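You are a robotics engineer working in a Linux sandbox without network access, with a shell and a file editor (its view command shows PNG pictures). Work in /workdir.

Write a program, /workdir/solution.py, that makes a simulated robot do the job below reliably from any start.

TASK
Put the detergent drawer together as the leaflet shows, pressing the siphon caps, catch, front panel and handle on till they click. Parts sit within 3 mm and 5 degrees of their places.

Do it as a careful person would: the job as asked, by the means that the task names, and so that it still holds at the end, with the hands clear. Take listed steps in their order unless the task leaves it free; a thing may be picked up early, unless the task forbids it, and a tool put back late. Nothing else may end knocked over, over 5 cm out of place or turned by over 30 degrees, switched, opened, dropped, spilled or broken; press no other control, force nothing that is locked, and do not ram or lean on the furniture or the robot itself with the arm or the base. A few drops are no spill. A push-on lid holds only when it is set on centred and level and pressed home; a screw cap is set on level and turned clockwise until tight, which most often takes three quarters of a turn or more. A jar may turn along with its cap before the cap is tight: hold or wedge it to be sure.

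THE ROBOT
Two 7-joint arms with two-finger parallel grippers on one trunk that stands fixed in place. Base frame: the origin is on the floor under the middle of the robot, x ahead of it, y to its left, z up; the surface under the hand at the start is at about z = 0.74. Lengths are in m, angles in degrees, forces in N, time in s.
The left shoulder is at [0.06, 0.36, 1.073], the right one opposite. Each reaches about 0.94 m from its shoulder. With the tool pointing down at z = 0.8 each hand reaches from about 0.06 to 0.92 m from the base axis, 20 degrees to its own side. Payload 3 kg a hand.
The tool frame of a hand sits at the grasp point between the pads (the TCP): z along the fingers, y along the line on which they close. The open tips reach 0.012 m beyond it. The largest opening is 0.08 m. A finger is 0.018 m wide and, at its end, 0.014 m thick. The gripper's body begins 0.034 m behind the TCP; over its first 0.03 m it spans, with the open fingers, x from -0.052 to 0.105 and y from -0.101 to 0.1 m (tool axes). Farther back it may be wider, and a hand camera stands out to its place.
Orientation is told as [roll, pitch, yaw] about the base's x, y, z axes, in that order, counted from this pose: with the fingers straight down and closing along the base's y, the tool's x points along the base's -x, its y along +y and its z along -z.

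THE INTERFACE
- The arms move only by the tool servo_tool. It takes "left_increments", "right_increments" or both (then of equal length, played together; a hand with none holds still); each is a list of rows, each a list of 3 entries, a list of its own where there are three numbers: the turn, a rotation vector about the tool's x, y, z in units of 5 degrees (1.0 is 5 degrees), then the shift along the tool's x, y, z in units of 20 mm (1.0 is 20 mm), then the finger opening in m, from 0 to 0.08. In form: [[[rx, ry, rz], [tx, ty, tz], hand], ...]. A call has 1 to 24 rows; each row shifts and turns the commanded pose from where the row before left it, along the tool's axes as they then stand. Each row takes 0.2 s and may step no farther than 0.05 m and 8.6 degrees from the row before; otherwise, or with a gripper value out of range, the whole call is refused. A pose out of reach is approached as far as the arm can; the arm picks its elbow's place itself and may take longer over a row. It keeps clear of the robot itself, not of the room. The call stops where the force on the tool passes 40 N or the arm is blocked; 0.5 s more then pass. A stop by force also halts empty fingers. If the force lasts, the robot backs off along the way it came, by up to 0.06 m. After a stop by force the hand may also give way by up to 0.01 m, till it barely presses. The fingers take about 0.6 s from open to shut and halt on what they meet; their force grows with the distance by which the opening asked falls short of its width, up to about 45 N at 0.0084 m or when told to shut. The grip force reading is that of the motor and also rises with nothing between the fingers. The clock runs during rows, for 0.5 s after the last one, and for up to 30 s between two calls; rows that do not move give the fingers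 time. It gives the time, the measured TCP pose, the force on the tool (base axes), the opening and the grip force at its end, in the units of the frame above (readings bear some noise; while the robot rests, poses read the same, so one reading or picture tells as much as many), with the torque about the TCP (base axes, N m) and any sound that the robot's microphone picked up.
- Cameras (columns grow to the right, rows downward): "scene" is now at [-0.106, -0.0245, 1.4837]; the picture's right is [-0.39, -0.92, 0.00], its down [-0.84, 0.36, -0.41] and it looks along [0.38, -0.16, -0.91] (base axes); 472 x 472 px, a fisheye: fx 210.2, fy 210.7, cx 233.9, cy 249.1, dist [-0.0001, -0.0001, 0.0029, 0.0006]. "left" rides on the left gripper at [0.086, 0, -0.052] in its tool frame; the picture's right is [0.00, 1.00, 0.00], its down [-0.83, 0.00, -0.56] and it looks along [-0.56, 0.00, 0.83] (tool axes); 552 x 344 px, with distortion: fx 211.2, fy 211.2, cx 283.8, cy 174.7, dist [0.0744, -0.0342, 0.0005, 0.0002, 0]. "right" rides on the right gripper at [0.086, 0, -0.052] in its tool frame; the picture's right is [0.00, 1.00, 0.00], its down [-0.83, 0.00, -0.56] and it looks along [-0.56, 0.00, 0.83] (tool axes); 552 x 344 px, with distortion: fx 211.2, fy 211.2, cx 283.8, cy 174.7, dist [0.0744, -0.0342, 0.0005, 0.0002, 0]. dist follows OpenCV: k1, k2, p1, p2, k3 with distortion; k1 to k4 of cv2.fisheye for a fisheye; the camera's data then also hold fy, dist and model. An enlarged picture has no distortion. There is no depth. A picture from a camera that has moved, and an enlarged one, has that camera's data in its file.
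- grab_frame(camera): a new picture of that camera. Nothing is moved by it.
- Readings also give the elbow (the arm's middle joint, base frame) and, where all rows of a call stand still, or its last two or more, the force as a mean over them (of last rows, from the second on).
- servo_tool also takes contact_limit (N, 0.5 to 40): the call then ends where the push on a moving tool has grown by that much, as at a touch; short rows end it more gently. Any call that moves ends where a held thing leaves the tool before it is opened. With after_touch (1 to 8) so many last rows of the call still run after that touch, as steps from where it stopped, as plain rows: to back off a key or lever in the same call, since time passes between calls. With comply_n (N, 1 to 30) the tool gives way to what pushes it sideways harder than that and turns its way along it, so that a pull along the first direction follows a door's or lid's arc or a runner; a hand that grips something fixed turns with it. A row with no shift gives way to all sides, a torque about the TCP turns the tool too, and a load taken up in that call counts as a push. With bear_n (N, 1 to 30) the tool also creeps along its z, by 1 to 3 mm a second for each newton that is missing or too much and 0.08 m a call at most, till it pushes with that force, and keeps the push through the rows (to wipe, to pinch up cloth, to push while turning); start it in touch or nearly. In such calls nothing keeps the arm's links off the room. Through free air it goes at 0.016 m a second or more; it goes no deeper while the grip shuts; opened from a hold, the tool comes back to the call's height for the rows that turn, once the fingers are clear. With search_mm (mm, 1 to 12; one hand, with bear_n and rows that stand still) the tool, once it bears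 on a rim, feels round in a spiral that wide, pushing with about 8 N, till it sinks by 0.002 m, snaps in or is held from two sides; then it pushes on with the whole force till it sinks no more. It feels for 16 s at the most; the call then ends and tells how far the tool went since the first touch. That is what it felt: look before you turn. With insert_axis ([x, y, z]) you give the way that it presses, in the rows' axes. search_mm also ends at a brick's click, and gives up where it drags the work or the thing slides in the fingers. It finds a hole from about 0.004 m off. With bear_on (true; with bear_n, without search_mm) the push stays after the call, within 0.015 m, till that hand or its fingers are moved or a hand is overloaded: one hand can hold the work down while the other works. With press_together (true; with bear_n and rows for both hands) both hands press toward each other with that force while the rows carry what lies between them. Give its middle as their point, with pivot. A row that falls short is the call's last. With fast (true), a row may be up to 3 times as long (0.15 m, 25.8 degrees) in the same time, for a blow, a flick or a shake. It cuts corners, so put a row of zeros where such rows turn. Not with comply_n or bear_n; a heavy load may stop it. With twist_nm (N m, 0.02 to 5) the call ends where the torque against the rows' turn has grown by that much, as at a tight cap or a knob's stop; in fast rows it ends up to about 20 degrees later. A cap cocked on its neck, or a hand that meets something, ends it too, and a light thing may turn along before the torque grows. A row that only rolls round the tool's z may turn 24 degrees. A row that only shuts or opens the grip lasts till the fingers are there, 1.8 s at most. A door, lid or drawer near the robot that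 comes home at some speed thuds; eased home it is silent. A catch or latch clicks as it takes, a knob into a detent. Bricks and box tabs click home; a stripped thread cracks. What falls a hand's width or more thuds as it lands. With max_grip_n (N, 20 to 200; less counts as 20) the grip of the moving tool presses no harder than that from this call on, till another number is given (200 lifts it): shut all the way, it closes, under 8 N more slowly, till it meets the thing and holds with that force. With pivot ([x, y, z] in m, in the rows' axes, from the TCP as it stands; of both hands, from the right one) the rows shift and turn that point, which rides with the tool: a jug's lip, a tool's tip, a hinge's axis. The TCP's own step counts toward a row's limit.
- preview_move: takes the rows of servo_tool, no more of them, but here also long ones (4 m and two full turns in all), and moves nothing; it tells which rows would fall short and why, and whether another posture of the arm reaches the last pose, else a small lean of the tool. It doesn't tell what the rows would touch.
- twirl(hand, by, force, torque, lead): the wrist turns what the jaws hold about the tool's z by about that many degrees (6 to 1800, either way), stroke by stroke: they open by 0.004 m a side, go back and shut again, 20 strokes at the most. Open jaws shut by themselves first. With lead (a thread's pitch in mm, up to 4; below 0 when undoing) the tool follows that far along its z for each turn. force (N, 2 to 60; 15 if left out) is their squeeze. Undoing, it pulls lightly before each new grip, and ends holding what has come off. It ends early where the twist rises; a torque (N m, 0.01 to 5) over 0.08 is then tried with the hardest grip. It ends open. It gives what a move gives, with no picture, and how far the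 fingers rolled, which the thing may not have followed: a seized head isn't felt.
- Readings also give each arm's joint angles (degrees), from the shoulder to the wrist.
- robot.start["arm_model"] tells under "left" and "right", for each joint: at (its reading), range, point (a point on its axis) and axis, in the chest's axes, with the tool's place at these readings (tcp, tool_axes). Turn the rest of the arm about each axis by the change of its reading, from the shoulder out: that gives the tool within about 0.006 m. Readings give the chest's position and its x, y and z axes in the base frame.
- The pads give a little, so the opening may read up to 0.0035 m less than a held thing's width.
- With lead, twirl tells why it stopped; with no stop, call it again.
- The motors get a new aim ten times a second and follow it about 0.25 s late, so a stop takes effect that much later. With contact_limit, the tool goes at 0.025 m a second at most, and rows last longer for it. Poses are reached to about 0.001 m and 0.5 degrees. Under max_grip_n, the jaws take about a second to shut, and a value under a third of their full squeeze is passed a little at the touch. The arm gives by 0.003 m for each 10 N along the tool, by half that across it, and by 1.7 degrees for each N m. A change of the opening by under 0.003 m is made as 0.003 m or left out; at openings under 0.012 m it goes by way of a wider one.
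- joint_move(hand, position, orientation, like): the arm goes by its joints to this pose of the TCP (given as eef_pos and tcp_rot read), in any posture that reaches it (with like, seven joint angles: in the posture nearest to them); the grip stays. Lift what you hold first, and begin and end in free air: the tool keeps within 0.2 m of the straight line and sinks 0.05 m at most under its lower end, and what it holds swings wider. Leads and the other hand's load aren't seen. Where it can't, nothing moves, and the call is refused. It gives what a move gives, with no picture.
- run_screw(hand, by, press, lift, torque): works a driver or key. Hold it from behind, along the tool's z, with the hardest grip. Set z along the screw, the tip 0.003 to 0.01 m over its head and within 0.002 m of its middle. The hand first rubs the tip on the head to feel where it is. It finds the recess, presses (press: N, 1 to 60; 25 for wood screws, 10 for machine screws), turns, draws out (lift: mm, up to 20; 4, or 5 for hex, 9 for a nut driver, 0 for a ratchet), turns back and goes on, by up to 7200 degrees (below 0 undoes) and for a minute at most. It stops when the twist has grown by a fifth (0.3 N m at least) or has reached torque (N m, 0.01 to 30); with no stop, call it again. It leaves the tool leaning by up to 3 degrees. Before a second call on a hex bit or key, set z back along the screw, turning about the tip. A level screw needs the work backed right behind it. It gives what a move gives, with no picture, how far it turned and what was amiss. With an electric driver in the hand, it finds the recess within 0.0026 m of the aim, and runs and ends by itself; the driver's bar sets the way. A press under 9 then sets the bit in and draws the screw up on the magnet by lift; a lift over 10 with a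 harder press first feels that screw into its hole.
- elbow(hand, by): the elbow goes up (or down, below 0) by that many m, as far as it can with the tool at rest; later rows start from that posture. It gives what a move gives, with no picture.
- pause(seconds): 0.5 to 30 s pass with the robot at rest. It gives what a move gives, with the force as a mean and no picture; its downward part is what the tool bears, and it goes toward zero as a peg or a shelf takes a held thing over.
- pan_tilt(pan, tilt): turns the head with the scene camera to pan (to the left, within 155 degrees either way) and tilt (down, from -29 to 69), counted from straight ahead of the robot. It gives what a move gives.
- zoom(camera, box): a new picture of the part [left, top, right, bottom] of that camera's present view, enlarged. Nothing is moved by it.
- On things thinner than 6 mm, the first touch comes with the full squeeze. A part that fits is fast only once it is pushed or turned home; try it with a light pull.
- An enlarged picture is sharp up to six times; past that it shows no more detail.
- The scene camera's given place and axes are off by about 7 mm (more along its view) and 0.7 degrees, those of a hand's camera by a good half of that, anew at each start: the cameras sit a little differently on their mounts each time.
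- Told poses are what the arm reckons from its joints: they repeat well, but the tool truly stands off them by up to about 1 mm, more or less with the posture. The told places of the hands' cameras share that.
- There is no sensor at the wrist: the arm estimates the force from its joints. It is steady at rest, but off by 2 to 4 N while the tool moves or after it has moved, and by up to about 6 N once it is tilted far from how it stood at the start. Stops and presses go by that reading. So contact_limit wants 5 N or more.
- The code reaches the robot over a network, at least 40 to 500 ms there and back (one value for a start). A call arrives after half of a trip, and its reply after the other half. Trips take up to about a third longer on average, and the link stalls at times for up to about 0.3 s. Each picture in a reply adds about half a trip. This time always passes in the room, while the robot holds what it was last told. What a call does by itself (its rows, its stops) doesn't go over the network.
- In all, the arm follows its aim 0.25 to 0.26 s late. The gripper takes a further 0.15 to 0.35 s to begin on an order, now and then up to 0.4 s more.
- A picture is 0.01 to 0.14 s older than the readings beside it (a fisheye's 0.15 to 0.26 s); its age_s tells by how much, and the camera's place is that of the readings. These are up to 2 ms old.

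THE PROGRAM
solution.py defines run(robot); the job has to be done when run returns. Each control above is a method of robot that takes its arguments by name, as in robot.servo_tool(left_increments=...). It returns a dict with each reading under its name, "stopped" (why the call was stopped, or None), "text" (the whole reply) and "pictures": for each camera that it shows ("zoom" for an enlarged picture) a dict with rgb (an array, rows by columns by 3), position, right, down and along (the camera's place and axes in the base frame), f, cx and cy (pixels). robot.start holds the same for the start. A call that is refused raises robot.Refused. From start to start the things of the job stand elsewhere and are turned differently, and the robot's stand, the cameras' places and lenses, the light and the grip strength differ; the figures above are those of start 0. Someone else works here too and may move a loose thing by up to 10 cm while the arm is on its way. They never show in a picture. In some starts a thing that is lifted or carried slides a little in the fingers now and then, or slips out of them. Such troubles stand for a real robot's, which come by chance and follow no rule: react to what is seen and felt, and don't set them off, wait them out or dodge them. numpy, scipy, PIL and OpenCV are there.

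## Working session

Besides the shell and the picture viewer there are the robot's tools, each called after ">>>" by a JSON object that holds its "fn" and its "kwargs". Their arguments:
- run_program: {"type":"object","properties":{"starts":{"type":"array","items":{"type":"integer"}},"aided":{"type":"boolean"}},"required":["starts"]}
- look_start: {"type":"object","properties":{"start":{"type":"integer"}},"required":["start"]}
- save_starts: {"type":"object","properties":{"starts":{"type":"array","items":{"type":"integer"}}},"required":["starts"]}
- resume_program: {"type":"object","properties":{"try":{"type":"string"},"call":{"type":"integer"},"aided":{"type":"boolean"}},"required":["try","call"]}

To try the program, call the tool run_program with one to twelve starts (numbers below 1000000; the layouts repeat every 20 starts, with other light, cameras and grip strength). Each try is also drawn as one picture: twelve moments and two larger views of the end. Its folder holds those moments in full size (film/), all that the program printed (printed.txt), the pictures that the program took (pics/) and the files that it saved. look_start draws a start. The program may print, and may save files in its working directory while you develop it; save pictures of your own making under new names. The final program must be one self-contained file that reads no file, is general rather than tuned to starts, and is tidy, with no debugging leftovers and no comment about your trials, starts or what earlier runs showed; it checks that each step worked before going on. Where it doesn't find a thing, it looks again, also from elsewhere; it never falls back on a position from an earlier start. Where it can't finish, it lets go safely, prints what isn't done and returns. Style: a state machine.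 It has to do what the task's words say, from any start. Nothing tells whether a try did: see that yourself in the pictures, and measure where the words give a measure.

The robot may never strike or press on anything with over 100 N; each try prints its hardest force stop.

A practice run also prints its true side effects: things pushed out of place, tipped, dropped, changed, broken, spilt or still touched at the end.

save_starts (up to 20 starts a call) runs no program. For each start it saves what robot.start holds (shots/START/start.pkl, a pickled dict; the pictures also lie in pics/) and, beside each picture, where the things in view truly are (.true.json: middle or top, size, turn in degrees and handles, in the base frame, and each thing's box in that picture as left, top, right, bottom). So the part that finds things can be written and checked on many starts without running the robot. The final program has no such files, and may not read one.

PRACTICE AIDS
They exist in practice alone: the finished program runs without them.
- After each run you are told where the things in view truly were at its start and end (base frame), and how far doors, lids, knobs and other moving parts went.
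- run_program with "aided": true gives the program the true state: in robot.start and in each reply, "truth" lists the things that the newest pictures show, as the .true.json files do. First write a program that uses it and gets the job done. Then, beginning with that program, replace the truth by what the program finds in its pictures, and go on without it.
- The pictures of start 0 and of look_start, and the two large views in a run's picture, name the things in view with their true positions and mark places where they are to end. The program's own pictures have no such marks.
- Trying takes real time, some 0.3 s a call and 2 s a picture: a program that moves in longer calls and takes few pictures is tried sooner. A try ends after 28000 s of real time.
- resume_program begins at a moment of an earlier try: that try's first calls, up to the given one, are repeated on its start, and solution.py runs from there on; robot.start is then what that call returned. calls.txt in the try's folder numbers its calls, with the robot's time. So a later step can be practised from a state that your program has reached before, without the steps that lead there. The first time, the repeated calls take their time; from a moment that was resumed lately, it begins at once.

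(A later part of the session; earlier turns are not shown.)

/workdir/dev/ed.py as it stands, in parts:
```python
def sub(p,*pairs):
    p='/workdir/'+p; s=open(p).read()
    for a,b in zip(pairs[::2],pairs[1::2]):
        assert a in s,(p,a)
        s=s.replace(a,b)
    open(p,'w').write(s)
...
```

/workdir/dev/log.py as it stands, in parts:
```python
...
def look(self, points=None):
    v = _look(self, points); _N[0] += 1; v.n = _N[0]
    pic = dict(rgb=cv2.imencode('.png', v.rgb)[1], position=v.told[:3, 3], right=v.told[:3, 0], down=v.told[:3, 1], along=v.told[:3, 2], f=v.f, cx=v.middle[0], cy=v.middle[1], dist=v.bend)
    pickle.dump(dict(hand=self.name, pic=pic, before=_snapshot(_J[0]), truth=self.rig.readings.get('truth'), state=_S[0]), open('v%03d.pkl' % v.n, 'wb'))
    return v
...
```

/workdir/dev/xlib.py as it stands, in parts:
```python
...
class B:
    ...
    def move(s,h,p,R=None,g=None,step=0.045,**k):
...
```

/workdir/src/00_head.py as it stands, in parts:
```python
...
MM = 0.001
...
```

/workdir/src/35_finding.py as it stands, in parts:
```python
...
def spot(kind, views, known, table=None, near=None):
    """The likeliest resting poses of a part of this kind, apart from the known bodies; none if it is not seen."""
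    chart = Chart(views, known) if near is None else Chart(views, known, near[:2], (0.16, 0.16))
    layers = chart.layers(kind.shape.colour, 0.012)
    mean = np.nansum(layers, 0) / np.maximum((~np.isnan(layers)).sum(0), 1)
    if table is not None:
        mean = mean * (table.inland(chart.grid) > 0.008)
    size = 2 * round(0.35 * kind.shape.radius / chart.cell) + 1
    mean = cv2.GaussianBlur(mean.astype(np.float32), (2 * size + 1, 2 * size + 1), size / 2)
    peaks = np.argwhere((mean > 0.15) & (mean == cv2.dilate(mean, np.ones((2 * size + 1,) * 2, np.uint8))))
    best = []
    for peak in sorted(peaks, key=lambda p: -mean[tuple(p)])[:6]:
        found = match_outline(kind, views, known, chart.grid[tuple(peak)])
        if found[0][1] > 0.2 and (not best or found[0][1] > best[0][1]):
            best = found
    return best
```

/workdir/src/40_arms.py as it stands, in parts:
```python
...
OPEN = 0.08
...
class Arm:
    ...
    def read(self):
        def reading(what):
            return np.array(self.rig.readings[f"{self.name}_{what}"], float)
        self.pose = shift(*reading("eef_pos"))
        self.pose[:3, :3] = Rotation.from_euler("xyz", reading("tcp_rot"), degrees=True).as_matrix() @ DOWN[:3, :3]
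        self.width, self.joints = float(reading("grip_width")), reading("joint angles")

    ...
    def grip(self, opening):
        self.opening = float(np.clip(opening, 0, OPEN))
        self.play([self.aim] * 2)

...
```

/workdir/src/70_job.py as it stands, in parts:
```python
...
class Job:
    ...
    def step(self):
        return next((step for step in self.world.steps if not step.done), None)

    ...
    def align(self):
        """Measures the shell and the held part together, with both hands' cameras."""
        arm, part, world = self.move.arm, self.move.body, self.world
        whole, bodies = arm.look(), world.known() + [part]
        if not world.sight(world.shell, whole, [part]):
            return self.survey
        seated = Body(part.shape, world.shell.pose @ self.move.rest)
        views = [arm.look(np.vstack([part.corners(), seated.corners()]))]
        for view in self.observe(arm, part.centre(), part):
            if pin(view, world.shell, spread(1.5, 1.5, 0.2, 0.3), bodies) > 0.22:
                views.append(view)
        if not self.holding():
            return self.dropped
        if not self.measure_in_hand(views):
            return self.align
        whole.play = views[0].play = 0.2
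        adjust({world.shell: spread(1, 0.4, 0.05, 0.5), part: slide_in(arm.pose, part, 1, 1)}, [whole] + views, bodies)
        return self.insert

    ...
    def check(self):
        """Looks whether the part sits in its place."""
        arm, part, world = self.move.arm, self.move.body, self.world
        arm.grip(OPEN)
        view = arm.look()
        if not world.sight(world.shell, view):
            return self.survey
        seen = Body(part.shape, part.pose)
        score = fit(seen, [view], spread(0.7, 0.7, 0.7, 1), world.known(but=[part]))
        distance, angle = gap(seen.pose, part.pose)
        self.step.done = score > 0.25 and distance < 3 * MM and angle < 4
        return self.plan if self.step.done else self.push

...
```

```bash
cd /workdir && cat src/40_arms.py src/50_world.py
```

```text
# ---------------------------------------------------------------- the arms

DOWN = turn("y", 180)
CAMERA_IN_TOOL = np.array([0.086, 0.0, -0.052])
OPEN = 0.08
PAD, TIP = 3.5 * MM, 12.3 * MM      # how far the pads' middle and the fingertips lie beyond the TCP
HAND_BALLS = np.array([(0, 0, -210, 75), (0, 0, -130, 60), (0, 60, -70, 55), (0, -60, -70, 55),
                       (90, 0, -65, 40), (0, 0, 0, 60)]) * MM


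def tool_pose(position, yaw, pitch=0.0):
    return shift(*position) @ turn("z", yaw) @ DOWN @ turn("y", pitch)


@functools.cache
def hand_shape(opening_mm, whole):
    """The fingers in the tool frame; with the gripper, camera and wrist if the whole hand is wanted."""
    g = opening_mm / 2
    tip = box((-9.5, 9.5), (g, g + 14), (-5, 12.3))
    shank = prism([(g + 6, -5), (g + 14, -5), (g + 25, -23), (g + 25, -34), (g + 10, -34), (g + 10, -20)], "x", (-10.5, 10.5))
    palm = prism(mirrored([(20, -34), (32, -70), (32, -105)]), "y", (-103, 103))
    camera = prism([(76, -60), (94, -46), (114, -72), (96, -87)], "y", (-21, 21))
    bracket = prism([(88, -66), (88, -80), (30, -102), (30, -86)], "y", (-10, 10))
    plug = box((-53, -28), (-22, 22), (-88, -41))
    wrist = round_piece([(48, -105), (48, -260)], sides=8)
    return Shape(both(tip, "y") + both(shank, "y") + [palm, camera, bracket, plug, wrist] * whole, step=8.0)


def hand_body(pose, opening, whole=True):
    return Body(hand_shape(round(opening / MM), whole), pose)


def clearance(body, others, limit=0.03):
    """About how far the body stays from the others, told up to the limit."""
    least, centre = limit, body.centre()
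    for other in others:
        if np.linalg.norm(other.centre() - centre) - other.shape.radius - body.shape.radius < least:
            for a, b in ((body.shape, other.shape), (other.shape, body.shape)):
                relative = inv(other.pose) @ body.pose if a is body.shape else inv(body.pose) @ other.pose
                points = apply(relative, a.outline)
                points = points[((points > b.low - least) & (points < b.high + least)).all(1)]
                if len(points):
                    least = min(least, b.distance(points).min())
            if least < 0:
                break
    return least


class Arm:
    """One arm: its readings, its kinematics and its basic moves."""

    def __init__(self, rig, name):
        self.rig, self.name, self.lens = rig, name, Lens()
        self.side = 1 if name == "left" else -1
        model, chest = rig.readings["arm_model"][name], np.array(rig.readings["chest position"])
        self.axes, self.joint_points = unit(np.array(model["axis"])), np.array(model["point"]) + chest
        self.rest, self.limits = np.radians(model["at"]), np.array(model["range"])
        self.rest_tool = shift(*(model["tcp"] + chest))
        self.rest_tool[:3, :3] = np.array(model["tool_axes"]).T
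        self.shoulder = self.joint_points[0]
        self.parking = tool_pose((0.42, 0.5 * self.side, 1.05), 0)
        self.read()
        self.aim, self.opening, self.load, self.sight = self.pose, OPEN, None, None

    def read(self):
        def reading(what):
            return np.array(self.rig.readings[f"{self.name}_{what}"], float)
        self.pose = shift(*reading("eef_pos"))
        self.pose[:3, :3] = Rotation.from_euler("xyz", reading("tcp_rot"), degrees=True).as_matrix() @ DOWN[:3, :3]
        self.width, self.joints = float(reading("grip_width")), reading("joint angles")

    def hand(self, whole=True):
        return hand_body(self.pose, self.width, whole)

    def bearing(self, point):
        return np.degrees(np.arctan2(point[..., 1] - self.shoulder[1], point[..., 0] - self.shoulder[0]))

    def distance_to(self, point):
        return np.linalg.norm((np.asarray(point) - self.shoulder)[..., :2], axis=-1)

    def lean_and_yaw(self, poses):
        """Splits orientations into a lean (rotation vector) and a yaw counted the way the wrist can turn."""
        along = poses[..., :3, 2]
        axis = np.stack([along[..., 1], -along[..., 0], 0 * along[..., 0]], -1)
        lean = unit(axis) * np.arccos(np.clip(-along[..., 2:], -1, 1))
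        ahead = Rotation.from_rotvec(-lean).apply(-poses[..., :3, 0])
        lowest = self.bearing(poses[..., :3, 3]) - 45 * self.side - 180
        return lean, (np.degrees(np.arctan2(ahead[..., 1], ahead[..., 0])) - lowest) % 360 + lowest

    def _chain(self, joints):
        rotation, position = np.tile(np.eye(3), (len(joints), 1, 1)), np.zeros((len(joints), 3))
        axes, points = [], []
        for axis, point, angle in zip(self.axes, self.joint_points, (joints - self.rest).T):
            axes.append(rotation @ axis)
            points.append(rotation @ point + position)
            cross = np.cross(np.eye(3), axis)
            angle = angle[:, None, None]
            rotation = rotation @ (np.eye(3) + np.sin(angle) * cross + (1 - np.cos(angle)) * (cross @ cross))
            position = points[-1] - rotation @ point
        tip = rotation @ self.rest_tool[:3, 3] + position
        return tip, rotation @ self.rest_tool[:3, :3], np.stack(axes, 1), np.stack(points, 1)

    def solve(self, poses):
        """Joint angles with the elbow up for each pose, and a strain that grows toward the arm's limits."""
        poses = np.asarray(poses).reshape(-1, 4, 4)
        bearing = self.bearing(poses[:, :3, 3])
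        joints = np.tile([0.0, 15, 0, 120, 0, 45, 0], (len(poses), 1))
        joints[:, 0], joints[:, 6] = -self.side * bearing, self.side * (self.lean_and_yaw(poses)[1] - bearing)
        joints, ease = np.radians(joints), np.array([1, 1, 0.1, 1, 1, 1, 1])
        low, high = np.radians(np.maximum(self.limits[:, 0], [-180, -180, -180, 30, -180, -180, -360])), np.radians(self.limits[:, 1])
        for _ in range(22):
            tip, rotation, axes, points = self._chain(joints)
            miss = np.c_[poses[:, :3, 3] - tip, 0.1 * np.cross(rotation, poses[:, :3, :3], axis=1).sum(2)]
            slope = np.concatenate([np.cross(axes, tip[:, None] - points), 0.2 * axes], 2) * ease[:, None]
            square = slope.transpose(0, 2, 1) @ slope + 2e-4 * np.eye(6)
            step = (slope @ np.linalg.solve(square, miss[..., None]))[..., 0] * ease
            joints = np.clip(joints + step / np.maximum(1, np.abs(step).max(1, keepdims=True) / 0.4), low, high)
        joints = np.degrees(joints)
        easy = np.array([[-120, 120], [-35, 75], [-90, 90], [58, 148], [-85, 85], [18, 150], [-185, 95]])
        beyond = np.maximum(np.maximum(easy[:, 0] - joints, joints - easy[:, 1]), 0)
        cramped = np.maximum(np.array([0.32, TABLE + 0.2]) - points[:, 5, ::2], 0)
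        strain = ((beyond / 12) ** 2).sum(1) + ((cramped / (0.05, 0.02)) ** 2).sum(1)
        return joints, np.where(np.linalg.norm(miss, axis=1) < 1.5 * MM, strain, np.inf)

    def balls(self, joints):
        """Centres and radii of balls that enclose the forearm, the hand and its load at these joint angles."""
        tip, rotation, _, points = self._chain(np.radians(np.atleast_2d(joints)))
        forearm = np.stack([points[:, 3] * (1 - s) + points[:, 5] * s for s in (0, 0.33, 0.66, 1)], 1)
        hand = HAND_BALLS
        if self.load:
            shape = self.load.shape
            hand = np.vstack([hand, np.c_[apply(self.load.local, box(*zip(shape.low, shape.high))), np.full(8, 0.015)]])
        centres = np.concatenate([forearm, tip[:, None] + hand[:, :3] @ rotation.transpose(0, 2, 1)], 1)
        return centres, np.r_[np.full(4, 0.075), hand[:, 3]]

    def apart(self, joints):
        """How far this arm stays from the other one at each of these postures."""
        other = self.rig.other(self)
        (mine, radii), (theirs, other_radii) = self.balls(joints), other.balls(other.joints)
        return (np.linalg.norm(mine[:, :, None] - theirs[0], axis=-1) - radii[:, None] - other_radii).min((1, 2))

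    def between(self, start, goal, step=0.045, angle=8.0):
        """Poses from start to goal along a straight line, the goal included."""
        (lean_a, yaw_a), (lean_b, yaw_b) = self.lean_and_yaw(start), self.lean_and_yaw(goal)
        distance, direct = gap(start, goal)
        if direct < 10:
            yaw_b = yaw_a + (yaw_b - yaw_a + 180) % 360 - 180
        swing = np.hypot(yaw_b - yaw_a, np.degrees(np.linalg.norm(lean_b - lean_a))) * 1.05
        count = max(1, int(np.ceil(max(distance / step, swing / angle))))
        return [twist(np.r_[start[:3, 3] + (goal - start)[:3, 3] * s, lean_a + (lean_b - lean_a) * s])
                @ turn("z", yaw_a + (yaw_b - yaw_a) * s) @ DOWN for s in np.arange(1, count + 1) / count]

    def play(self, poses, **options):
        """Sends the poses as rows. Returns why they were stopped, or None."""
        for first in range(0, len(poses), 24):
            path = [self.aim] + poses[first:first + 24]
            steps = [untwist(inv(a) @ b) for a, b in itertools.pairwise(path)]
            rows = [[(np.degrees(s[3:]) / 5).tolist(), (s[:3] / 0.02).tolist(), self.opening] for s in steps]
            stopped = self.rig.call("servo_tool", **{f"{self.name}_increments": rows}, **options)["stopped"]
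            self.aim = path[-1]
            if stopped:
                passed = [a @ twist(step * s) for a, step in zip(path, steps) for s in np.linspace(0, 1, 12)]
                self.aim = min(passed, key=lambda pose: np.dot(gap(pose, self.pose), (1, MM)))
            distance, angle = gap(self.aim, self.pose)
            if distance > 0.012 or angle > 5:
                self.aim, stopped = self.pose, stopped or "fell short"
            if stopped:
                return stopped
        return None

    def glide(self, goal, step=0.045, **options):
        return self.play(self.between(self.aim, goal, step), **options)

    def home_in(self, goal):
        """A short move through free air that also makes up for a drift between the aim and the tool."""
        for _ in range(3):
            if stopped := self.glide(goal, 0.02):
                return stopped
            distance, angle = gap(goal, self.pose)
            near = distance < 0.9 * MM and angle < 0.45
            self.aim = self.aim @ twist(untwist(inv(self.aim) @ self.pose) * (0.25 if near else 0.8))
            if near:
                break
        return None

    def lower(self, goal, limit, step=2.5 * MM):
        """A slow move that ends at a touch. Returns how far above the goal the tool then stands."""
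        self.glide(goal, step, contact_limit=limit)
        return self.pose[2, 3] - goal[2, 3]

    def grip(self, opening):
        self.opening = float(np.clip(opening, 0, OPEN))
        self.play([self.aim] * 2)

    def drift(self):
        """How far the joints are from the easy posture for the present pose."""
        return np.abs(self.solve(self.aim)[0][0] - self.joints).max()

    def unfold(self, goal):
        """Goes by the joints to the easy posture at a pose high above the table."""
        angles = Rotation.from_matrix(goal[:3, :3] @ DOWN[:3, :3]).as_euler("xyz", degrees=True)
        with contextlib.suppress(self.rig.robot.Refused):
            self.rig.call("joint_move", hand=self.name, position=goal[:3, 3].tolist(),
                          orientation=angles.tolist(), like=self.solve(goal)[0][0].tolist())
            self.aim = self.pose

    def look(self, points=None):
        """A new view: the whole picture, or enlarged so that it just holds the points."""
        hands = [arm.hand(whole=arm is not self) for arm in self.rig.arms]
        if points is not None and self.sight:
            whole, pose = self.sight
            pixels = np.clip(whole.project(apply(pose @ inv(self.pose), points))[0], 0, whole.size)
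            size = whole.size * np.clip(((np.ptp(pixels, axis=0) + 6) / whole.size).max(), 1 / 6, 1)
            corner = np.clip((pixels.min(0) + pixels.max(0) - size) / 2, 0, whole.size - size)
            if size[0] < 0.92 * whole.size[0]:
                frame = np.round(np.r_[corner, corner + size]).astype(int).tolist()
                return View(self.rig.call("zoom", camera=self.name, box=frame)["pictures"]["zoom"], self.lens, hands)
        view = View(self.rig.call("grab_frame", camera=self.name)["pictures"][self.name], self.lens, hands)
        self.sight = view, self.pose
        return view


class Rig:
    """The robot: its latest readings, its two arms and the clicks that it has heard."""

    def __init__(self, robot):
        self.robot, self.readings, self.clicks = robot, dict(robot.start), 0
        self.arms = [Arm(self, name) for name in HANDS]

    def call(self, control, **arguments):
        reply = getattr(self.robot, control)(**arguments)
        self.readings.update(reply)
        for arm in self.arms:
            arm.read()
        self.clicks += bool(re.search(r"heard:.*(snap|click)", reply["text"]))
        return reply

    def other(self, arm):
        return self.arms[1 - self.arms.index(arm)]


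# ---------------------------------------------------------------- what is where

@dataclass(eq=False)
class Step:
    """One step of the leaflet, with its part once that has been found."""
    name: str
    seat: np.ndarray
    part: Body = None
    done: bool = False

    @property
    def kind(self):
        return KINDS[self.name]


def on_mat(across, yaw):
    """The doubt about a thing that is known to rest on the table."""
    return spread(across, 0.01, 0.01, yaw)


class World:
    """The things on the table, as last seen."""

    def __init__(self):
        self.shell, self.holder = Body(SHAPES["shell"], np.eye(4)), Body(SHAPES["holder"], np.eye(4))
        self.leaflet, self.table = [], None
        self.steps = [Step(name, seat) for name, seat in LEAFLET]
        for step in self.steps:
            if step.kind.stand is not None:
                step.part = Body(step.kind.shape, step.kind.stand, self.holder)

    def parts(self, carrier):
        return [step.part for step in self.steps if step.part and step.part.carrier is carrier]

    def drawer(self):
        return [self.shell] + self.parts(self.shell)

    def known(self, but=()):
        """The modelled things that are not in a hand."""
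        bodies = self.drawer() + [self.holder] + self.parts(self.holder) + self.parts(None) + self.leaflet
        return [body for body in bodies if body not in but]

    def obstacles(self, but=()):
        return self.known(but) + self.table.clutter if self.table else self.leaflet

    def find_fixtures(self, views):
        """Finds the leaflet, the shell and the holder, and which way they face. Returns whether it could."""
        if leaflet := find_leaflet(views):
            self.leaflet = [leaflet]
        known = list(self.leaflet)
        for name, body in (("shell", self.shell), ("holder", self.holder)):
            found = find_box(name, views, known)
            if found is None:
                return False
            group = [body] + self.parts(body)

            def merit(pose):
                body.pose = pose
                return sum(fit(Body(b.shape, b.pose), [view], spread(5, 2, 0.3, 2), known + [g for g in group if g is not b], 20)
                           for view in views for b in group)
            body.pose = max((found.pose, found.pose @ turn("z", 180)), key=merit)
            known += group
            fit(body, views, on_mat(4, 2), known)
        return True

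    def settle(self, views, lenses=()):
        """Fits the fixtures, and the lenses if given, to views of the shell. Returns how well each view suits."""
        for view in views:
            pin(view, self.shell, spread(5, 3, 0.4, 1), self.known())
        doubts = {body: on_mat(3, 1) for body in (self.shell, self.holder)}
        doubts |= {plate: spread(1, 0.5, 0.5, 0.5) for plate in self.parts(self.holder)}
        adjust(doubts, views, self.known(), lenses, (2 * MM, 1 * MM, 0.5 * MM, 0, 0))
        return [edge_score(self.shell, [view], self.known())[0] for view in views]

    def take_stock(self, views):
        """Finds the parts that lie on the table. Returns whether all are accounted for."""
        loose = [step for step in self.steps if step.part is None or step.part.carrier is None]
        for step in loose:
            step.part = None
        self.table = Table(views, self.known())
        for step in sorted(loose, key=lambda step: step.kind.shape.colour == WHITE):
            if found := spot(step.kind, views, self.known(), self.table):
                step.part = found[0][2]
        self.table = Table(views, self.known())
        return all(step.part for step in self.steps)

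    def sight(self, fixture, view, held=()):
        """Measures the shell or the holder anew. Returns whether it is still about where it was."""
        fixture.pose = level = on_table(*fixture.pose[:2, 3], heading(fixture.pose))
        seen = fit(fixture, [view], spread(3, 0.3, 0.05, 1.5), self.known() + list(held)) > 0.25
        if not seen:
            fixture.pose = level
        return seen

    def examine(self, step, view):
        """Measures a step's part in a close view before it is taken. Returns whether it was seen."""
        part, others = step.part, self.known(but=[step.part])
        if part.carrier is self.holder:
            if not self.sight(self.holder, view):
                return False
            return fit(part, [view], spread(1.5, 0.5, 0.7, 0.7), others) > 0.25
        choices = []
        for _, _, body in spot(step.kind, [view], others, self.table, part.centre()):
            if len(choices) < 4 and all(gap(body.pose, choice.pose)[1] > 40 for choice in choices):
                choices.append(body)
        scores = [fit(body, [view], spread(3, 0.2, 0.1, 8), others) for body in choices]
        if max(scores, default=0) < 0.3:
            return False
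        found = choices[np.argmax(scores)].pose
        part.pose = min((found @ turn("z", spin) for spin in step.kind.turns if spin in (0, 180)),
                        key=lambda pose: gap(pose, part.pose)[1])
        return True
```

```bash
cd /workdir && cat src/60_planner.py; cat dev/log.py dev/replay.py dev/core.py dev/build.py dev/ed.py
```

```text
# ---------------------------------------------------------------- planning

SLACK = 12 * MM     # how much wider than a part the fingers open
HOVER = 0.06        # the height over a grasp from which the hand looks and comes down
CRUISE = 0.11       # the height over the table that hands and loads keep while they travel
LEANS = np.arange(-97.5, 98, 7.5)


@dataclass(eq=False)
class Move:
    """One arm takes a body and lets go of it somewhere else."""
    arm: Arm
    body: Body
    hold: np.ndarray            # the tool in the body's frame
    width: float
    cost: float
    goal: np.ndarray = None     # the body's pose on release; None if it goes to its seat
    rest: np.ndarray = None     # the pose in which it then comes to rest; for a seat, in the shell's frame


def strains(arm, poses):
    """The arm's strain at each pose; equal poses are solved once."""
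    _, first, index = np.unique(np.reshape(poses, (-1, 16)).round(4) + 0.0, axis=0, return_index=True, return_inverse=True)
    return arm.solve(np.array(poses)[first])[1][index.ravel()]


def has_room(tool, width, others, margin=2.5 * MM):
    """Whether the hand, opened for that width, fits there."""
    hand = hand_body(tool, width + SLACK)
    return hand.corners()[:, 2].min() > TABLE + 0.7 * margin and clearance(hand, others, 3 * MM) > margin


def holds(kind, pose, grips):
    """The ways to take a part that stands or lies at the pose: (tool in the part's frame, width, cost)."""
    spins = {(spin + flip) % 360 for spin in kind.turns for flip in (0, 180)}
    tips = box((-9.5 * MM, 9.5 * MM), (0,), (TIP,))
    for (point, yaw, width), spin, lean in itertools.product(grips, sorted(spins), LEANS):
        pads = pose @ shift(*np.array(point) * MM) @ turn("z", yaw + spin) @ DOWN @ turn("y", lean)
        if abs(pads[2, 1]) < 0.12 and pads[2, 2] < -np.cos(np.radians(54)):
            tool = pads @ shift(z=-PAD)
            lift = max(0.0, TABLE + 2 * MM - apply(tool, tips)[:, 2].min())
            for by in (lift, 6 * MM) if 0 < lift < 4 * MM else (lift,):
                if by < 8 * MM:
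                    yield inv(pose) @ raised(tool, by), width * MM, (lean_of(tool) / 25) ** 2 + 80 * by


class Planner:
    """Chooses arms, holds, resting places, paths and points of view."""

    def __init__(self, rig, world):
        self.rig, self.world = rig, world

    def picks(self, kind, body, others, grips, most_lean=180, most_strain=4):
        """The moves by which an arm can take the body, the easiest first."""
        ways = [way for way in holds(kind, body.pose, grips) if -way[0][2, 2] >= np.cos(np.radians(most_lean))]
        tools = [body.pose @ hold for hold, _, _ in ways]
        room = functools.cache(lambda i: has_room(tools[i], ways[i][1], others + [body]))
        moves = []
        for arm in self.rig.arms:
            if tools and arm.distance_to(body.centre()) < 1.0:
                strain = strains(arm, tools + [raised(tool, HOVER) for tool in tools]).reshape(2, -1).max(0)
                across = (min(0.0, arm.side * body.centre()[1]) / 0.2) ** 2
                moves += [Move(arm, body, hold, width, cost + across + strain[i]) for i, (hold, width, cost) in enumerate(ways)
                          if strain[i] < most_strain and room(i)]
        return sorted(moves, key=lambda move: move.cost)

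    def seat_holds(self, step):
        """The moves by which an arm could let go of the step's part at its seat."""
        kind, world = step.kind, self.world
        seated = Body(kind.shape, raised(world.shell.pose @ step.seat, kind.early * MM))
        if clearance(seated, world.obstacles(but=world.drawer() + [step.part]), 8 * MM) < 7 * MM:
            return []
        return self.picks(kind, seated, world.obstacles(but=[step.part]), kind.grips[:1], 16, 1.5)

    def seating(self, step, picks, endings):
        """The best way to go on from one of these picks to one of these holds at the seat, or None."""
        options = []
        for spin in step.kind.turns:
            for pick, ending in itertools.product(picks, endings):
                if pick.arm is ending.arm and np.abs(turn("z", spin) @ pick.hold - ending.hold).max() < 1e-4:
                    yaw = abs(pick.arm.lean_and_yaw(ending.body.pose @ ending.hold)[1])
                    cost = pick.cost + ending.cost + (lean_of(ending.hold) / 12) ** 2 + yaw / 400
                    options.append(replace(pick, cost=cost, rest=step.seat @ turn("z", spin)))
        return min(options, key=lambda move: move.cost, default=None)

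    def free_spots(self, shape, others):
        """Places on the table with room for the shape, and how much room each has to spare."""
        spots = np.array([(x, y, TABLE + 4 * MM) for x in np.arange(0.34, 0.8, 0.03) for y in np.arange(-0.57, 0.6, 0.03)])
        spare = np.min([body.distance(spots) for body in others] + [self.world.table.inland(spots) - 0.02], 0) - shape.radius
        return spots[spare > 0.015], spare[spare > 0.015]

    def set_downs(self, step, body, picks, others, attitude):
        """Ways to go on from these picks and set the part down in the attitude, handy for its seat, the best first."""
        shape, seat = body.shape, (self.world.shell.pose @ step.seat)[:3, 3]
        finisher = min(self.rig.arms, key=lambda arm: arm.distance_to(seat))
        spots, spare = self.free_spots(shape, others)
        options = []
        for arm in self.rig.arms:
            ways = []
            for pick, lean in itertools.product([pick for pick in picks if pick.arm is arm], (0, 5, 10)):
                tool = attitude @ pick.hold
                held = twist(np.r_[0, 0, 0, tool[:3, 1] * np.radians(lean) * -np.sign(tool[2, 0])]) @ attitude
                cost = pick.cost + (lean / 5) ** 2 + (lean_of(held @ pick.hold) / 25) ** 2
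                if lean_of(held @ pick.hold) < 56 and has_room(resting(shape, held, 0, 0, 0) @ pick.hold, pick.width, []):
                    ways.append((cost, pick, held))
            awkward = sum(((a.distance_to(spots) - 0.56) / 0.14) ** 2 for a in (arm, finisher)) - 20 * np.minimum(spare, 0.08)
            awkward += 1.5 * (np.linalg.norm(spots - body.centre(), axis=1) + np.linalg.norm(spots - seat, axis=1))
            tries = [(cost + awkward[i], pick, resting(shape, held, *spots[i, :2], yaw), resting(shape, attitude, *spots[i, :2], yaw))
                     for cost, pick, held in sorted(ways, key=lambda way: way[0])[:4]
                     for i in np.argsort(awkward)[:30:3] for yaw in range(0, 360, 30)]
            if tries:
                strain = strains(arm, [goal @ pick.hold for _, pick, goal, _ in tries])
                options += [replace(pick, cost=cost + s, goal=goal, rest=rest)
                            for (cost, pick, goal, rest), s in zip(tries, strain) if s < 2.5]
        offered = []
        for move in sorted(options, key=lambda move: move.cost):
            fresh = all(np.dot(gap(move.rest, rest), (1 / 0.08, 1 / 70)) > 1 for rest in offered)
            if fresh and has_room(move.goal @ move.hold, move.width, others):
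                offered.append(move.rest)
                yield move

    def next_move(self, step, body, endings, stops):
        """The first move of a way to the step's seat that sets the part down so many times, or None."""
        kind, others = step.kind, self.world.obstacles(but=[step.part])
        if stops == 0:
            return self.seating(step, self.picks(kind, body, others, kind.grips[:1], 16), endings)
        picks = self.picks(kind, body, others, kind.grips)
        for move in itertools.islice(self.set_downs(step, body, picks, others, np.eye(4) if stops == 1 else body.pose), 8):
            if self.next_move(step, Body(body.shape, move.rest), endings, stops - 1):
                return move
        return None

    def advance(self, step):
        """The next move of the step's own part, or None if there is no way as things stand."""
        endings = self.seat_holds(step)
        ways = (self.next_move(step, step.part, endings, stops) for stops in range(1 if step.part.carrier else 3))
        return next(filter(None, ways), None) if endings else None

    def opens_way(self, step, body, pose):
        """Whether the step could go on if the body stood at that pose."""
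        before, body.pose = body.pose, pose
        move, body.pose = self.advance(step), before
        return move is not None

    def clear_away(self, step):
        """A move that takes another loose part out of the step's way, or None."""
        for other in self.world.steps:
            part = other.part
            if other is not step and part in self.world.parts(None) and self.opens_way(step, part, raised(part.pose, -1)):
                others = self.world.obstacles(but=[part])
                picks = self.picks(other.kind, part, others, other.kind.grips)
                for move in itertools.islice(self.set_downs(other, part, picks, others, part.pose), 5):
                    if self.opens_way(step, part, move.rest):
                        return move
        return None

    def plan(self, step):
        return self.advance(step) or self.clear_away(step) or self.slide(step)

    def reach_excess(self, shell_poses):
        """For each pose of the shell: how far the worst remaining seat lies beyond an arm's easy reach."""
        excess = []
        for step in self.world.steps:
            if not step.done:
                arms = self.rig.arms
                if step.part.carrier is self.world.holder:
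                    arms = [min(arms, key=lambda arm: arm.distance_to(step.part.centre()))]
                seats = (shell_poses @ step.seat)[:, :3, 3]
                excess.append(np.min([np.abs(arm.distance_to(seats) - 0.56) - 0.16 for arm in arms], 0))
        return np.maximum(np.max(excess, 0), 0)

    def slide(self, step):
        """A move that slides the shell to where the step can be done, or None."""
        world, shell, start = self.world, self.world.shell, self.world.shell.pose
        others = world.obstacles(but=world.drawer())
        picks = self.picks(SHELL, shell, world.obstacles(but=[shell]), SHELL.grips, 24)
        shifts = np.arange(-0.22, 0.23, 0.02)
        steps = np.array(list(itertools.product(shifts, shifts, range(-90, 91, 15))))
        goals = np.array([shift(x, y) @ start @ turn("z", yaw) for x, y, yaw in steps])
        costs = 6 * self.reach_excess(goals) + np.hypot(steps[:, 0], steps[:, 1]) + np.abs(steps[:, 2]) / 500
        tried = [np.zeros(3)]
        for i in np.argsort(costs)[:3000]:
            x, y, yaw = steps[i]
            path = (Body(shell.shape, shift(x * s, y * s) @ start @ turn("z", yaw * s)) for s in (1, 0.75, 0.5, 0.25))
            if np.linalg.norm((steps[i] - tried) / (0.035, 0.035, 20), axis=1).min() < 1 or len(tried) > 30:
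                continue
            if all(world.table.inland(b.corners()).min() > 0.02 and clearance(b, others, 0.012) > 0.01 for b in path):
                tried.append(steps[i])
                pick = next((p for p in picks if strains(p.arm, [goals[i] @ p.hold])[0] < 3
                             and has_room(goals[i] @ p.hold, p.width, others)), None)
                if pick and self.opens_way(step, shell, goals[i]):
                    return replace(pick, goal=goals[i], rest=goals[i])
        return None

    def bulk(self, arm, tool):
        """The hand and its load at a pose."""
        return [hand_body(tool, arm.opening)] + ([Body(arm.load.shape, tool @ arm.load.local)] if arm.load else [])

    def lowest(self, arm, tool):
        return min(body.corners()[:, 2].min() for body in self.bulk(arm, tool)) - TABLE

    def passes_leaflet(self, arm, tool, margin):
        return all(clearance(body, self.world.leaflet, 2 * margin) > margin for body in self.bulk(arm, tool))

    def route(self, arm, goal):
        """Poses that lead up, over everything on the table and down to the goal."""
        start = arm.aim
        if np.linalg.norm((goal - start)[:2, 3]) < 0.02 and gap(start, goal)[1] < 10:
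            return arm.between(start, goal)
        inward = shift(-0.09, 0, 0.02)
        for drawn_in in (False, True):
            ends = [raised(pose, max(0.0, CRUISE - self.lowest(arm, pose))) for pose in (start, goal)]
            sag = max(0.0, CRUISE - min(self.lowest(arm, pose) for pose in arm.between(*ends)))
            up, over = (raised(pose, sag) for pose in ends)
            stations = [start, up] + [inward @ up, inward @ over] * drawn_in + [over, goal]
            path = [pose for a, b in itertools.pairwise(stations) for pose in arm.between(a, b) + [b] * (b is up or b is over)]
            if strains(arm, path).max() < 8 and all(self.passes_leaflet(arm, pose, 0.01) for pose in path[:-1]):
                break
        return path

    def crowds(self, arm, path):
        """Whether the path comes near the other arm."""
        return arm.apart(arm.solve(path)[0]).min() < 0.04

    def vantage(self, arm, target, distances, elevations, fault, alone=False):
        """The best tool pose for a look at the target, given what is faulty about each eye point; None if none."""
        tools = [arm.aim]
        for bearing, distance, elevation in itertools.product(range(0, 360, 20), distances, elevations):
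            eye = target + apply(turn("z", bearing) @ turn("y", -elevation), (distance, 0, 0))
            tool = tool_pose((0, 0, 0), bearing + 180, np.clip(elevation - 45, -12, 25))
            tools.append(shift(*(eye - apply(tool, CAMERA_IN_TOOL))) @ tool)
        joints, strain = arm.solve(tools)
        usable = (strain < 1.5) & (alone | (arm.apart(joints) > 0.05))
        sight = unit(apply(inv(arm.aim), target) - CAMERA_IN_TOOL)
        usable[0] &= abs(sight[1]) < 0.15 and -0.9 < sight[0] < 0
        costs = {}
        for i in np.flatnonzero(usable):
            if self.lowest(arm, tools[i]) > CRUISE and self.passes_leaflet(arm, tools[i], 0.03):
                distance, angle = gap(tools[i], arm.aim)
                costs[i] = fault(apply(tools[i], CAMERA_IN_TOOL)) + strain[i] + 0.5 * distance + angle / 600 + 0.15 * (i > 0)
        for i in sorted(costs, key=costs.get)[:6]:
            if i == 0 or alone or not self.crowds(arm, self.route(arm, tools[i])):
                return tools[i]
        return None


# ======== practice logging (not part of the final program)
import pickle, time, traceback, sys
np.set_printoptions(precision=2, suppress=True, linewidth=200)
_LOG = open('log.txt', 'w'); _N = [0]; _J = [None]; _C = [0]
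def log(*a): print(*a, file=_LOG, flush=True)
def show(T): return '[%.1f %.1f %.1f | %.1f %.1f %.1f]' % (*(T[:3, 3] * 1000), *Rotation.from_matrix(T[:3, :3]).as_euler('xyz', degrees=True))
def _snapshot(job):
    w = job.world
    def car(b): return None if b.carrier is None else 'shell' if b.carrier is w.shell else 'holder' if b.carrier is w.holder else b.carrier.name
    m = job.move
    return dict(shell=w.shell.pose, holder=w.holder.pose, leaflet=[b.pose for b in w.leaflet], parts=[s.part and (car(s.part), s.part.local, s.part.pose) for s in w.steps],
                done=[s.done for s in w.steps], lens=[(a.lens.error, a.lens.cast) for a in job.rig.arms], call=_C[0], clicks=job.rig.clicks - job.clicks,
                arms=[(a.aim, a.opening, a.pose, a.width) for a in job.rig.arms], jams=job.jams,
                move=m and (m.arm.name, next((i for i, s in enumerate(w.steps) if s.part is m.body), -1), m.hold, m.width, m.goal, m.rest))
_look = Arm.look
def look(self, points=None):
    v = _look(self, points); _N[0] += 1; v.n = _N[0]
    pic = dict(rgb=cv2.imencode('.png', v.rgb)[1], position=v.told[:3, 3], right=v.told[:3, 0], down=v.told[:3, 1], along=v.told[:3, 2], f=v.f, cx=v.middle[0], cy=v.middle[1], dist=v.bend)
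    pickle.dump(dict(hand=self.name, pic=pic, before=_snapshot(_J[0]), truth=self.rig.readings.get('truth'), state=_S[0]), open('v%03d.pkl' % v.n, 'wb'))
    return v
Arm.look = look
_call = Rig.call
def call(self, control, **k):
    r = _call(self, control, **k); _C[0] += 1
    if control in ('servo_tool', 'joint_move', 'elbow'):
        h = k.get('hand') or ('left' if 'left_increments' in k else 'right'); a = self.arms[h == 'right']
        heard = [l for l in r['text'].split('\n') if l.startswith('heard')]
        opts = {x: y for x, y in k.items() if 'increments' not in x and control == 'servo_tool'}
        if r['stopped'] or heard or opts or control == 'joint_move':
            log('    c%d' % _C[0], h[0], control[:5], opts, 'z%.1f' % ((a.pose[2, 3] - TABLE) * 1e3), 'F', np.array(r[h + '_contact_force']), 'w%.1f' % (a.width * 1e3), re.sub(r'\(.*?\)|the force on the tool changed by as much as was asked|; the commanded pose now lies.*?got', '', r['stopped'] or '')[:170], *heard)
    return r
Rig.call = call
_play = Arm.play
def play(self, poses, **k):
    r = _play(self, poses, **k)
    if r == 'fell short': log('    FELL SHORT', self.name, show(poses[-1]), show(self.pose), self.joints)
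    elif len(poses) > 6 and not k:
        d = np.abs(self.solve(self.aim)[0][0] - self.joints).max()
        if d > 35: log('    posture off', self.name, round(d), self.joints)
    return r
Arm.play = play
_home = Arm.home_in
def home_in(self, goal):
    c = _C[0]; r = _home(self, goal)
    if _S[0] == 'insert' or _C[0] - c > 2: log('    home', _C[0] - c, show(inv(goal) @ self.pose))
    return r
Arm.home_in = home_in
_fit = fit
def fit(body, views, doubt, others=(), tries=60):
    p = body.pose; s = _fit(body, views, doubt, others, tries)
    if _S[0] not in ('survey',):
        name = [k for k, x in SHAPES.items() if x is body.shape][0]
        log('    fit', name, [v.n for v in views], '%.2f' % s, show(inv(p) @ body.pose))
    return s
_S = ['']
def _wrap(name):
    f = getattr(Job, name)
    def g(self):
        _S[0] = name; t = time.process_time()
        log('%s %s c%d t%.0f v%d' % (name.upper(), self.step and self.step.name, _C[0], self.rig.readings['t'], _N[0]))
        r = f(self); m = self.move
        if name == 'plan' and m and self.step: log('    move', m.arm.name, self.moved and self.moved.name, 'seat' if m.goal is None else show(m.goal), 'pick', show(m.body.pose @ m.hold), 'cost %.1f' % m.cost)
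        if name == 'align' and m.arm.load: log('    in hand', show(m.body.local @ m.hold), 'shell', show(self.world.shell.pose))
        if name in ('insert', 'press') and m.arm.load: log('    part at', show(inv(self.world.shell.pose @ m.rest) @ m.body.pose))
        if name == 'survey': log('    lens', [np.r_[a.lens.error[:3] * 1e3, np.degrees(a.lens.error[3:6])] for a in self.rig.arms], 'shell', show(self.world.shell.pose), [s.part and (s.part.centre()[:2] * 1e3).round().astype(int).tolist() for s in self.world.steps if s.kind.stand is None])
        if time.process_time() - t > 6: log('    cpu %.0f' % (time.process_time() - t))
        pickle.dump(_snapshot(self), open('s%03d_%s.pkl' % (_C[0], name), 'wb'))
        return r
    g.__name__ = name
    setattr(Job, name, g)
for _n in STATES if 'STATES' in globals() else 'survey plan approach grasp slide lift carry set_down align insert press let_go push check dropped finish give_up'.split(): _wrap(_n)
_settle = World.settle
def settle(self, views, lenses=()):
    r = _settle(self, views, lenses); log('    settle', np.array(r), 'wobble', np.array([np.linalg.norm(v.wobble[:3]) * 1e3 for v in views])); return r
World.settle = settle
def run(robot):
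    job = _J[0] = Job(robot); t0 = time.time()
    try: job.run()
    except Exception: log(traceback.format_exc()); print(traceback.format_exc()[-600:])
    log('END t%.0f calls %d views %d cpu %.0f real %.0f' % (job.rig.readings['t'], _C[0], _N[0], time.process_time(), time.time() - t0))
exec(open('/workdir/dev/fake.py').read())
class FakeArm:
    def __init__(s,name,st): s.name=name; s.aim,s.opening,s.pose,s.width=st
def restore(snap,layout=None):
    w=World(); w.shell.pose=snap['shell']; w.holder.pose=snap['holder']; w.leaflet=[Body(SHAPES['leaflet'],p) for p in snap['leaflet']]
    w.arms={h:FakeArm(h,a) for h,a in zip(HANDS,snap['arms'])}
    w.lenses={h:Lens(*[x.copy() for x in l]) for h,l in zip(HANDS,snap['lens'])}
    car={None:None,'shell':w.shell,'holder':w.holder,**w.arms}
    for s,p,d in zip(w.steps,snap['parts'],snap['done']):
        s.part=p and Body(s.kind.shape,p[1],car[p[0]]); s.done=d
    return w
def load(run,n,lenses=None):
    d=pickle.load(open(glob.glob(f'/workdir/runs/{run}*/v{n:03d}.pkl')[0],'rb')); w=restore(d['before'])
    pic=dict(d['pic'],rgb=cv2.imdecode(d['pic']['rgb'],1))
    v=View(pic,(lenses or w.lenses)[d['hand']],[hand_body(a.pose,a.width,h!=d['hand']) for h,a in w.arms.items()])
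    v.n,v.hand,v.state,v.truth,v.world,v.snap=n,d['hand'],d['state'],d['truth'],w,d['before']
    return v
def everything(w): return w.known()+[s.part for s in w.steps if s.part and s.part not in w.known()]
import pickle,glob,time,sys,os,json
for _f in sorted(glob.glob('/workdir/src/[0-8]*.py')): exec(compile(open(_f).read(),_f,'exec'))
np.set_printoptions(precision=2,suppress=True,linewidth=200)
def overlay(view,bodies,scale=1,label=''):
    im=cv2.resize(view.rgb,None,fx=scale,fy=scale,interpolation=cv2.INTER_CUBIC)
    for b in bodies:
        t=Trace(view,b,bodies,1.5*MM,most=3000)
        if not t.count: continue
        w,_=t.matches()
        for p,a in zip(t.pixels,w):
            x,y=np.round((p+0.5)*scale-0.5).astype(int); im[y:y+1+(scale>1.2),x:x+2]=(0,255,0) if a>0.3 else (255,0,0)
    cv2.putText(im,label,(3,12),0,0.45,(255,255,0),1)
    return im
def pack(ims,out,W=1660):
    rows=[[]];w=0
    for i in ims:
        if w+i.shape[1]>W and rows[-1]: rows.append([]);w=0
        rows[-1].append(i);w+=i.shape[1]
    H=sum(max(i.shape[0] for i in r) for r in rows); W=max(sum(i.shape[1] for i in r) for r in rows); M=np.zeros((H,W,3),np.uint8);y=0
    for r in rows:
        x=0
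        for i in r: M[y:y+i.shape[0],x:x+i.shape[1]]=i;x+=i.shape[1]
        y+=max(i.shape[0] for i in r)
    cv2.imwrite(out,M[...,::-1])
def show(T):
    return '[%.1f %.1f %.1f | %.2f %.2f %.2f]'%(*(T[:3,3]*1000),*Rotation.from_matrix(T[:3,:3]).as_euler('xyz',degrees=True))
"""usage: build.py [extra files...]  -> solution.py = src/[0-8]*.py + extras"""
import glob,sys
files=sorted(glob.glob('/workdir/src/[0-8]*.py'))+sys.argv[1:]
open('/workdir/solution.py','w').write(''.join(open(f).read() for f in files))
print(sum(1 for _ in open('/workdir/solution.py')),'lines')
def sub(p,*pairs):
    p='/workdir/'+p; s=open(p).read()
    for a,b in zip(pairs[::2],pairs[1::2]):
        assert a in s,(p,a)
        s=s.replace(a,b)
    open(p,'w').write(s)
def between(p,a,b,new):
    p='/workdir/'+p; s=open(p).read(); i=s.index(a); j=s.index(b,i+1) if b else len(s)
    open(p,'w').write(s[:i]+new+s[j:])
```

```bash
cd /workdir && python3 - <<'E'
exec(open('/workdir/dev/ed.py').read())
sub('src/70_job.py',
'''        arm, part, world = self.move.arm, self.move.body, self.world
        arm.grip(OPEN)
        view = arm.look()''','''        arm, part, step, world = self.move.arm, self.move.body, self.step, self.world
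        arm.grip(OPEN)
        view = arm.look()''',
'''        self.step.done = score > 0.25 and distance < 3 * MM and angle < 4
        return self.plan if self.step.done else self.push''','''        step.done = score > 0.25 and distance < 3 * MM and angle < 4
        return self.plan if step.done else self.push''')
sub('src/35_finding.py','''        if found[0][1] > 0.2 and''','''        if found and found[0][1] > 0.2 and''')
E
python3 dev/build.py dev/log.py
```

```text
1801 lines
```

>>> {"fn": "run_program", "kwargs": {"starts": [41,42,43,46], "aided": true}}

```text
start 41: the program ran to its end; ended at 420 s after 221 calls; force stops 0; side effects: none; picture: runs/015_start41/film.png
truly, at the start (base frame, m): drawer shell middle [0.546, -0.047, 0.765], turned -92.0 degrees; long divider middle [0.578, 0.221, 0.781], turned -15.0 degrees; short divider middle [0.51, 0.18, 0.781], turned -105.0 degrees; liquid flap middle [0.541, 0.291, 0.781], turned -105.0 degrees; softener insert middle [0.587, -0.227, 0.77], turned -108.0 degrees; siphon cap middle [0.542, -0.309, 0.756], turned -77.0 degrees; siphon cap middle [0.477, -0.235, 0.756], turned -81.0 degrees; stop catch middle [0.499, -0.39, 0.755], turned -56.0 degrees; front panel middle [0.635, 0.205, 0.788], turned -105.0 degrees; pull handle middle [0.593, -0.348, 0.754], turned -85.0 degrees; slotted holder middle [0.578, 0.221, 0.757], turned -105.0 degrees; leaflet middle [0.869, -0.066, 0.873], turned -89.0 degrees
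truly, at the end (base frame, m): drawer shell middle [0.549, -0.046, 0.765], turned -92.0 degrees; long divider middle [0.552, -0.059, 0.775], turned 88.0 degrees; short divider middle [0.551, -0.091, 0.775], turned -91.0 degrees; liquid flap middle [0.554, -0.013, 0.775], turned -91.0 degrees; softener insert middle [0.497, -0.09, 0.774], turned 89.0 degrees; siphon cap middle [0.621, -0.094, 0.764], turned -170.0 degrees; stop catch middle [0.662, -0.015, 0.79], turned -91.0 degrees; front panel middle [0.435, -0.043, 0.78], turned -92.0 degrees; pull handle middle [0.424, -0.043, 0.804], turned -91.0 degrees; slotted holder middle [0.575, 0.222, 0.757], turned -105.0 degrees
The drawer is put together.

start 42: the program ran to its end; ended at 905 s after 449 calls; force stops 0; side effects: none; picture: runs/015_start42/film.png
truly, at the start (base frame, m): drawer shell middle [0.622, 0.012, 0.765], turned 82.0 degrees; long divider middle [0.666, 0.309, 0.781], turned -16.0 degrees; short divider middle [0.597, 0.269, 0.781], turned -106.0 degrees; liquid flap middle [0.629, 0.38, 0.781], turned -106.0 degrees; softener insert middle [0.47, 0.193, 0.77], turned 139.0 degrees; siphon cap middle [0.61, -0.146, 0.749], turned -52.0 degrees; siphon cap middle [0.422, -0.192, 0.756], turned -94.0 degrees; stop catch middle [0.565, -0.268, 0.748], turned -4.0 degrees; front panel middle [0.722, 0.292, 0.788], turned -106.0 degrees; pull handle middle [0.672, -0.28, 0.754], turned -62.0 degrees; slotted holder middle [0.666, 0.309, 0.757], turned -106.0 degrees
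truly, at the end (base frame, m): drawer shell middle [0.566, 0.031, 0.765], turned 82.0 degrees; long divider middle [0.565, 0.043, 0.775], turned -98.0 degrees; short divider middle [0.569, 0.077, 0.775], turned 82.0 degrees; liquid flap middle [0.558, -0.001, 0.775], turned 82.0 degrees; softener insert middle [0.623, 0.069, 0.774], turned 82.0 degrees; siphon cap middle [0.5, 0.086, 0.764], turned -158.0 degrees; stop catch middle [0.451, 0.012, 0.79], turned 82.0 degrees; front panel middle [0.679, 0.015, 0.78], turned 82.0 degrees; pull handle middle [0.672, -0.28, 0.754], turned -62.0 degrees; slotted holder middle [0.665, 0.309, 0.757], turned -107.0 degrees
Not done: handle

start 43: the program ran to its end; ended at 538 s after 301 calls; force stops 0; side effects: none; picture: runs/015_start43/film.png
truly, at the start (base frame, m): drawer shell middle [0.645, -0.08, 0.765], turned -90.0 degrees; long divider middle [0.612, 0.187, 0.781], turned 24.0 degrees; short divider middle [0.584, 0.112, 0.781], turned -66.0 degrees; liquid flap middle [0.538, 0.218, 0.781], turned -66.0 degrees; softener insert middle [0.721, -0.288, 0.77], turned -2.0 degrees; siphon cap middle [0.575, -0.205, 0.749], turned 160.0 degrees; siphon cap middle [0.557, -0.276, 0.749], turned 36.0 degrees; stop catch middle [0.596, -0.371, 0.755], turned -112.0 degrees; front panel middle [0.665, 0.21, 0.788], turned -66.0 degrees; pull handle middle [0.626, -0.286, 0.754], turned 68.0 degrees; slotted holder middle [0.612, 0.187, 0.757], turned -66.0 degrees; leaflet middle [0.898, -0.04, 0.873], turned -88.0 degrees
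truly, at the end (base frame, m): drawer shell middle [0.545, -0.08, 0.765], turned -90.0 degrees; long divider middle [0.549, -0.092, 0.775], turned 90.0 degrees; short divider middle [0.548, -0.125, 0.775], turned -90.0 degrees; liquid flap middle [0.548, -0.046, 0.775], turned -90.0 degrees; softener insert middle [0.494, -0.125, 0.774], turned -90.0 degrees; siphon cap middle [0.495, -0.125, 0.764], turned 40.0 degrees; siphon cap middle [0.619, -0.125, 0.764], turned -2.0 degrees; stop catch middle [0.657, -0.044, 0.79], turned -90.0 degrees; front panel middle [0.431, -0.08, 0.78], turned -90.0 degrees; pull handle middle [0.42, -0.08, 0.804], turned -90.0 degrees
The drawer is put together.

start 46: the program ran to its end; ended at 586 s after 301 calls; force stops 0; side effects: none; picture: runs/015_start46/film.png
truly, at the start (base frame, m): drawer shell middle [0.607, -0.134, 0.765], turned -94.0 degrees; long divider middle [0.658, 0.186, 0.781], turned 5.0 degrees; short divider middle [0.608, 0.124, 0.781], turned -85.0 degrees; liquid flap middle [0.598, 0.238, 0.781], turned -85.0 degrees; softener insert middle [0.614, -0.321, 0.77], turned -158.0 degrees; siphon cap middle [0.53, -0.277, 0.749], turned 69.0 degrees; siphon cap middle [0.523, -0.432, 0.756], turned -55.0 degrees; stop catch middle [0.583, -0.45, 0.748], turned 157.0 degrees; front panel middle [0.716, 0.191, 0.788], turned -85.0 degrees; pull handle middle [0.69, -0.488, 0.754], turned -115.0 degrees; slotted holder middle [0.658, 0.186, 0.757], turned -85.0 degrees
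truly, at the end (base frame, m): drawer shell middle [0.604, -0.134, 0.765], turned -94.0 degrees; long divider middle [0.607, -0.146, 0.775], turned 86.0 degrees; short divider middle [0.604, -0.18, 0.775], turned -95.0 degrees; liquid flap middle [0.61, -0.102, 0.775], turned -94.0 degrees; softener insert middle [0.55, -0.176, 0.774], turned 86.0 degrees; siphon cap middle [0.674, -0.185, 0.764], turned -145.0 degrees; stop catch middle [0.719, -0.107, 0.79], turned -93.0 degrees; front panel middle [0.491, -0.126, 0.78], turned -94.0 degrees; pull handle middle [0.479, -0.125, 0.804], turned -94.0 degrees
The drawer is put together.
```

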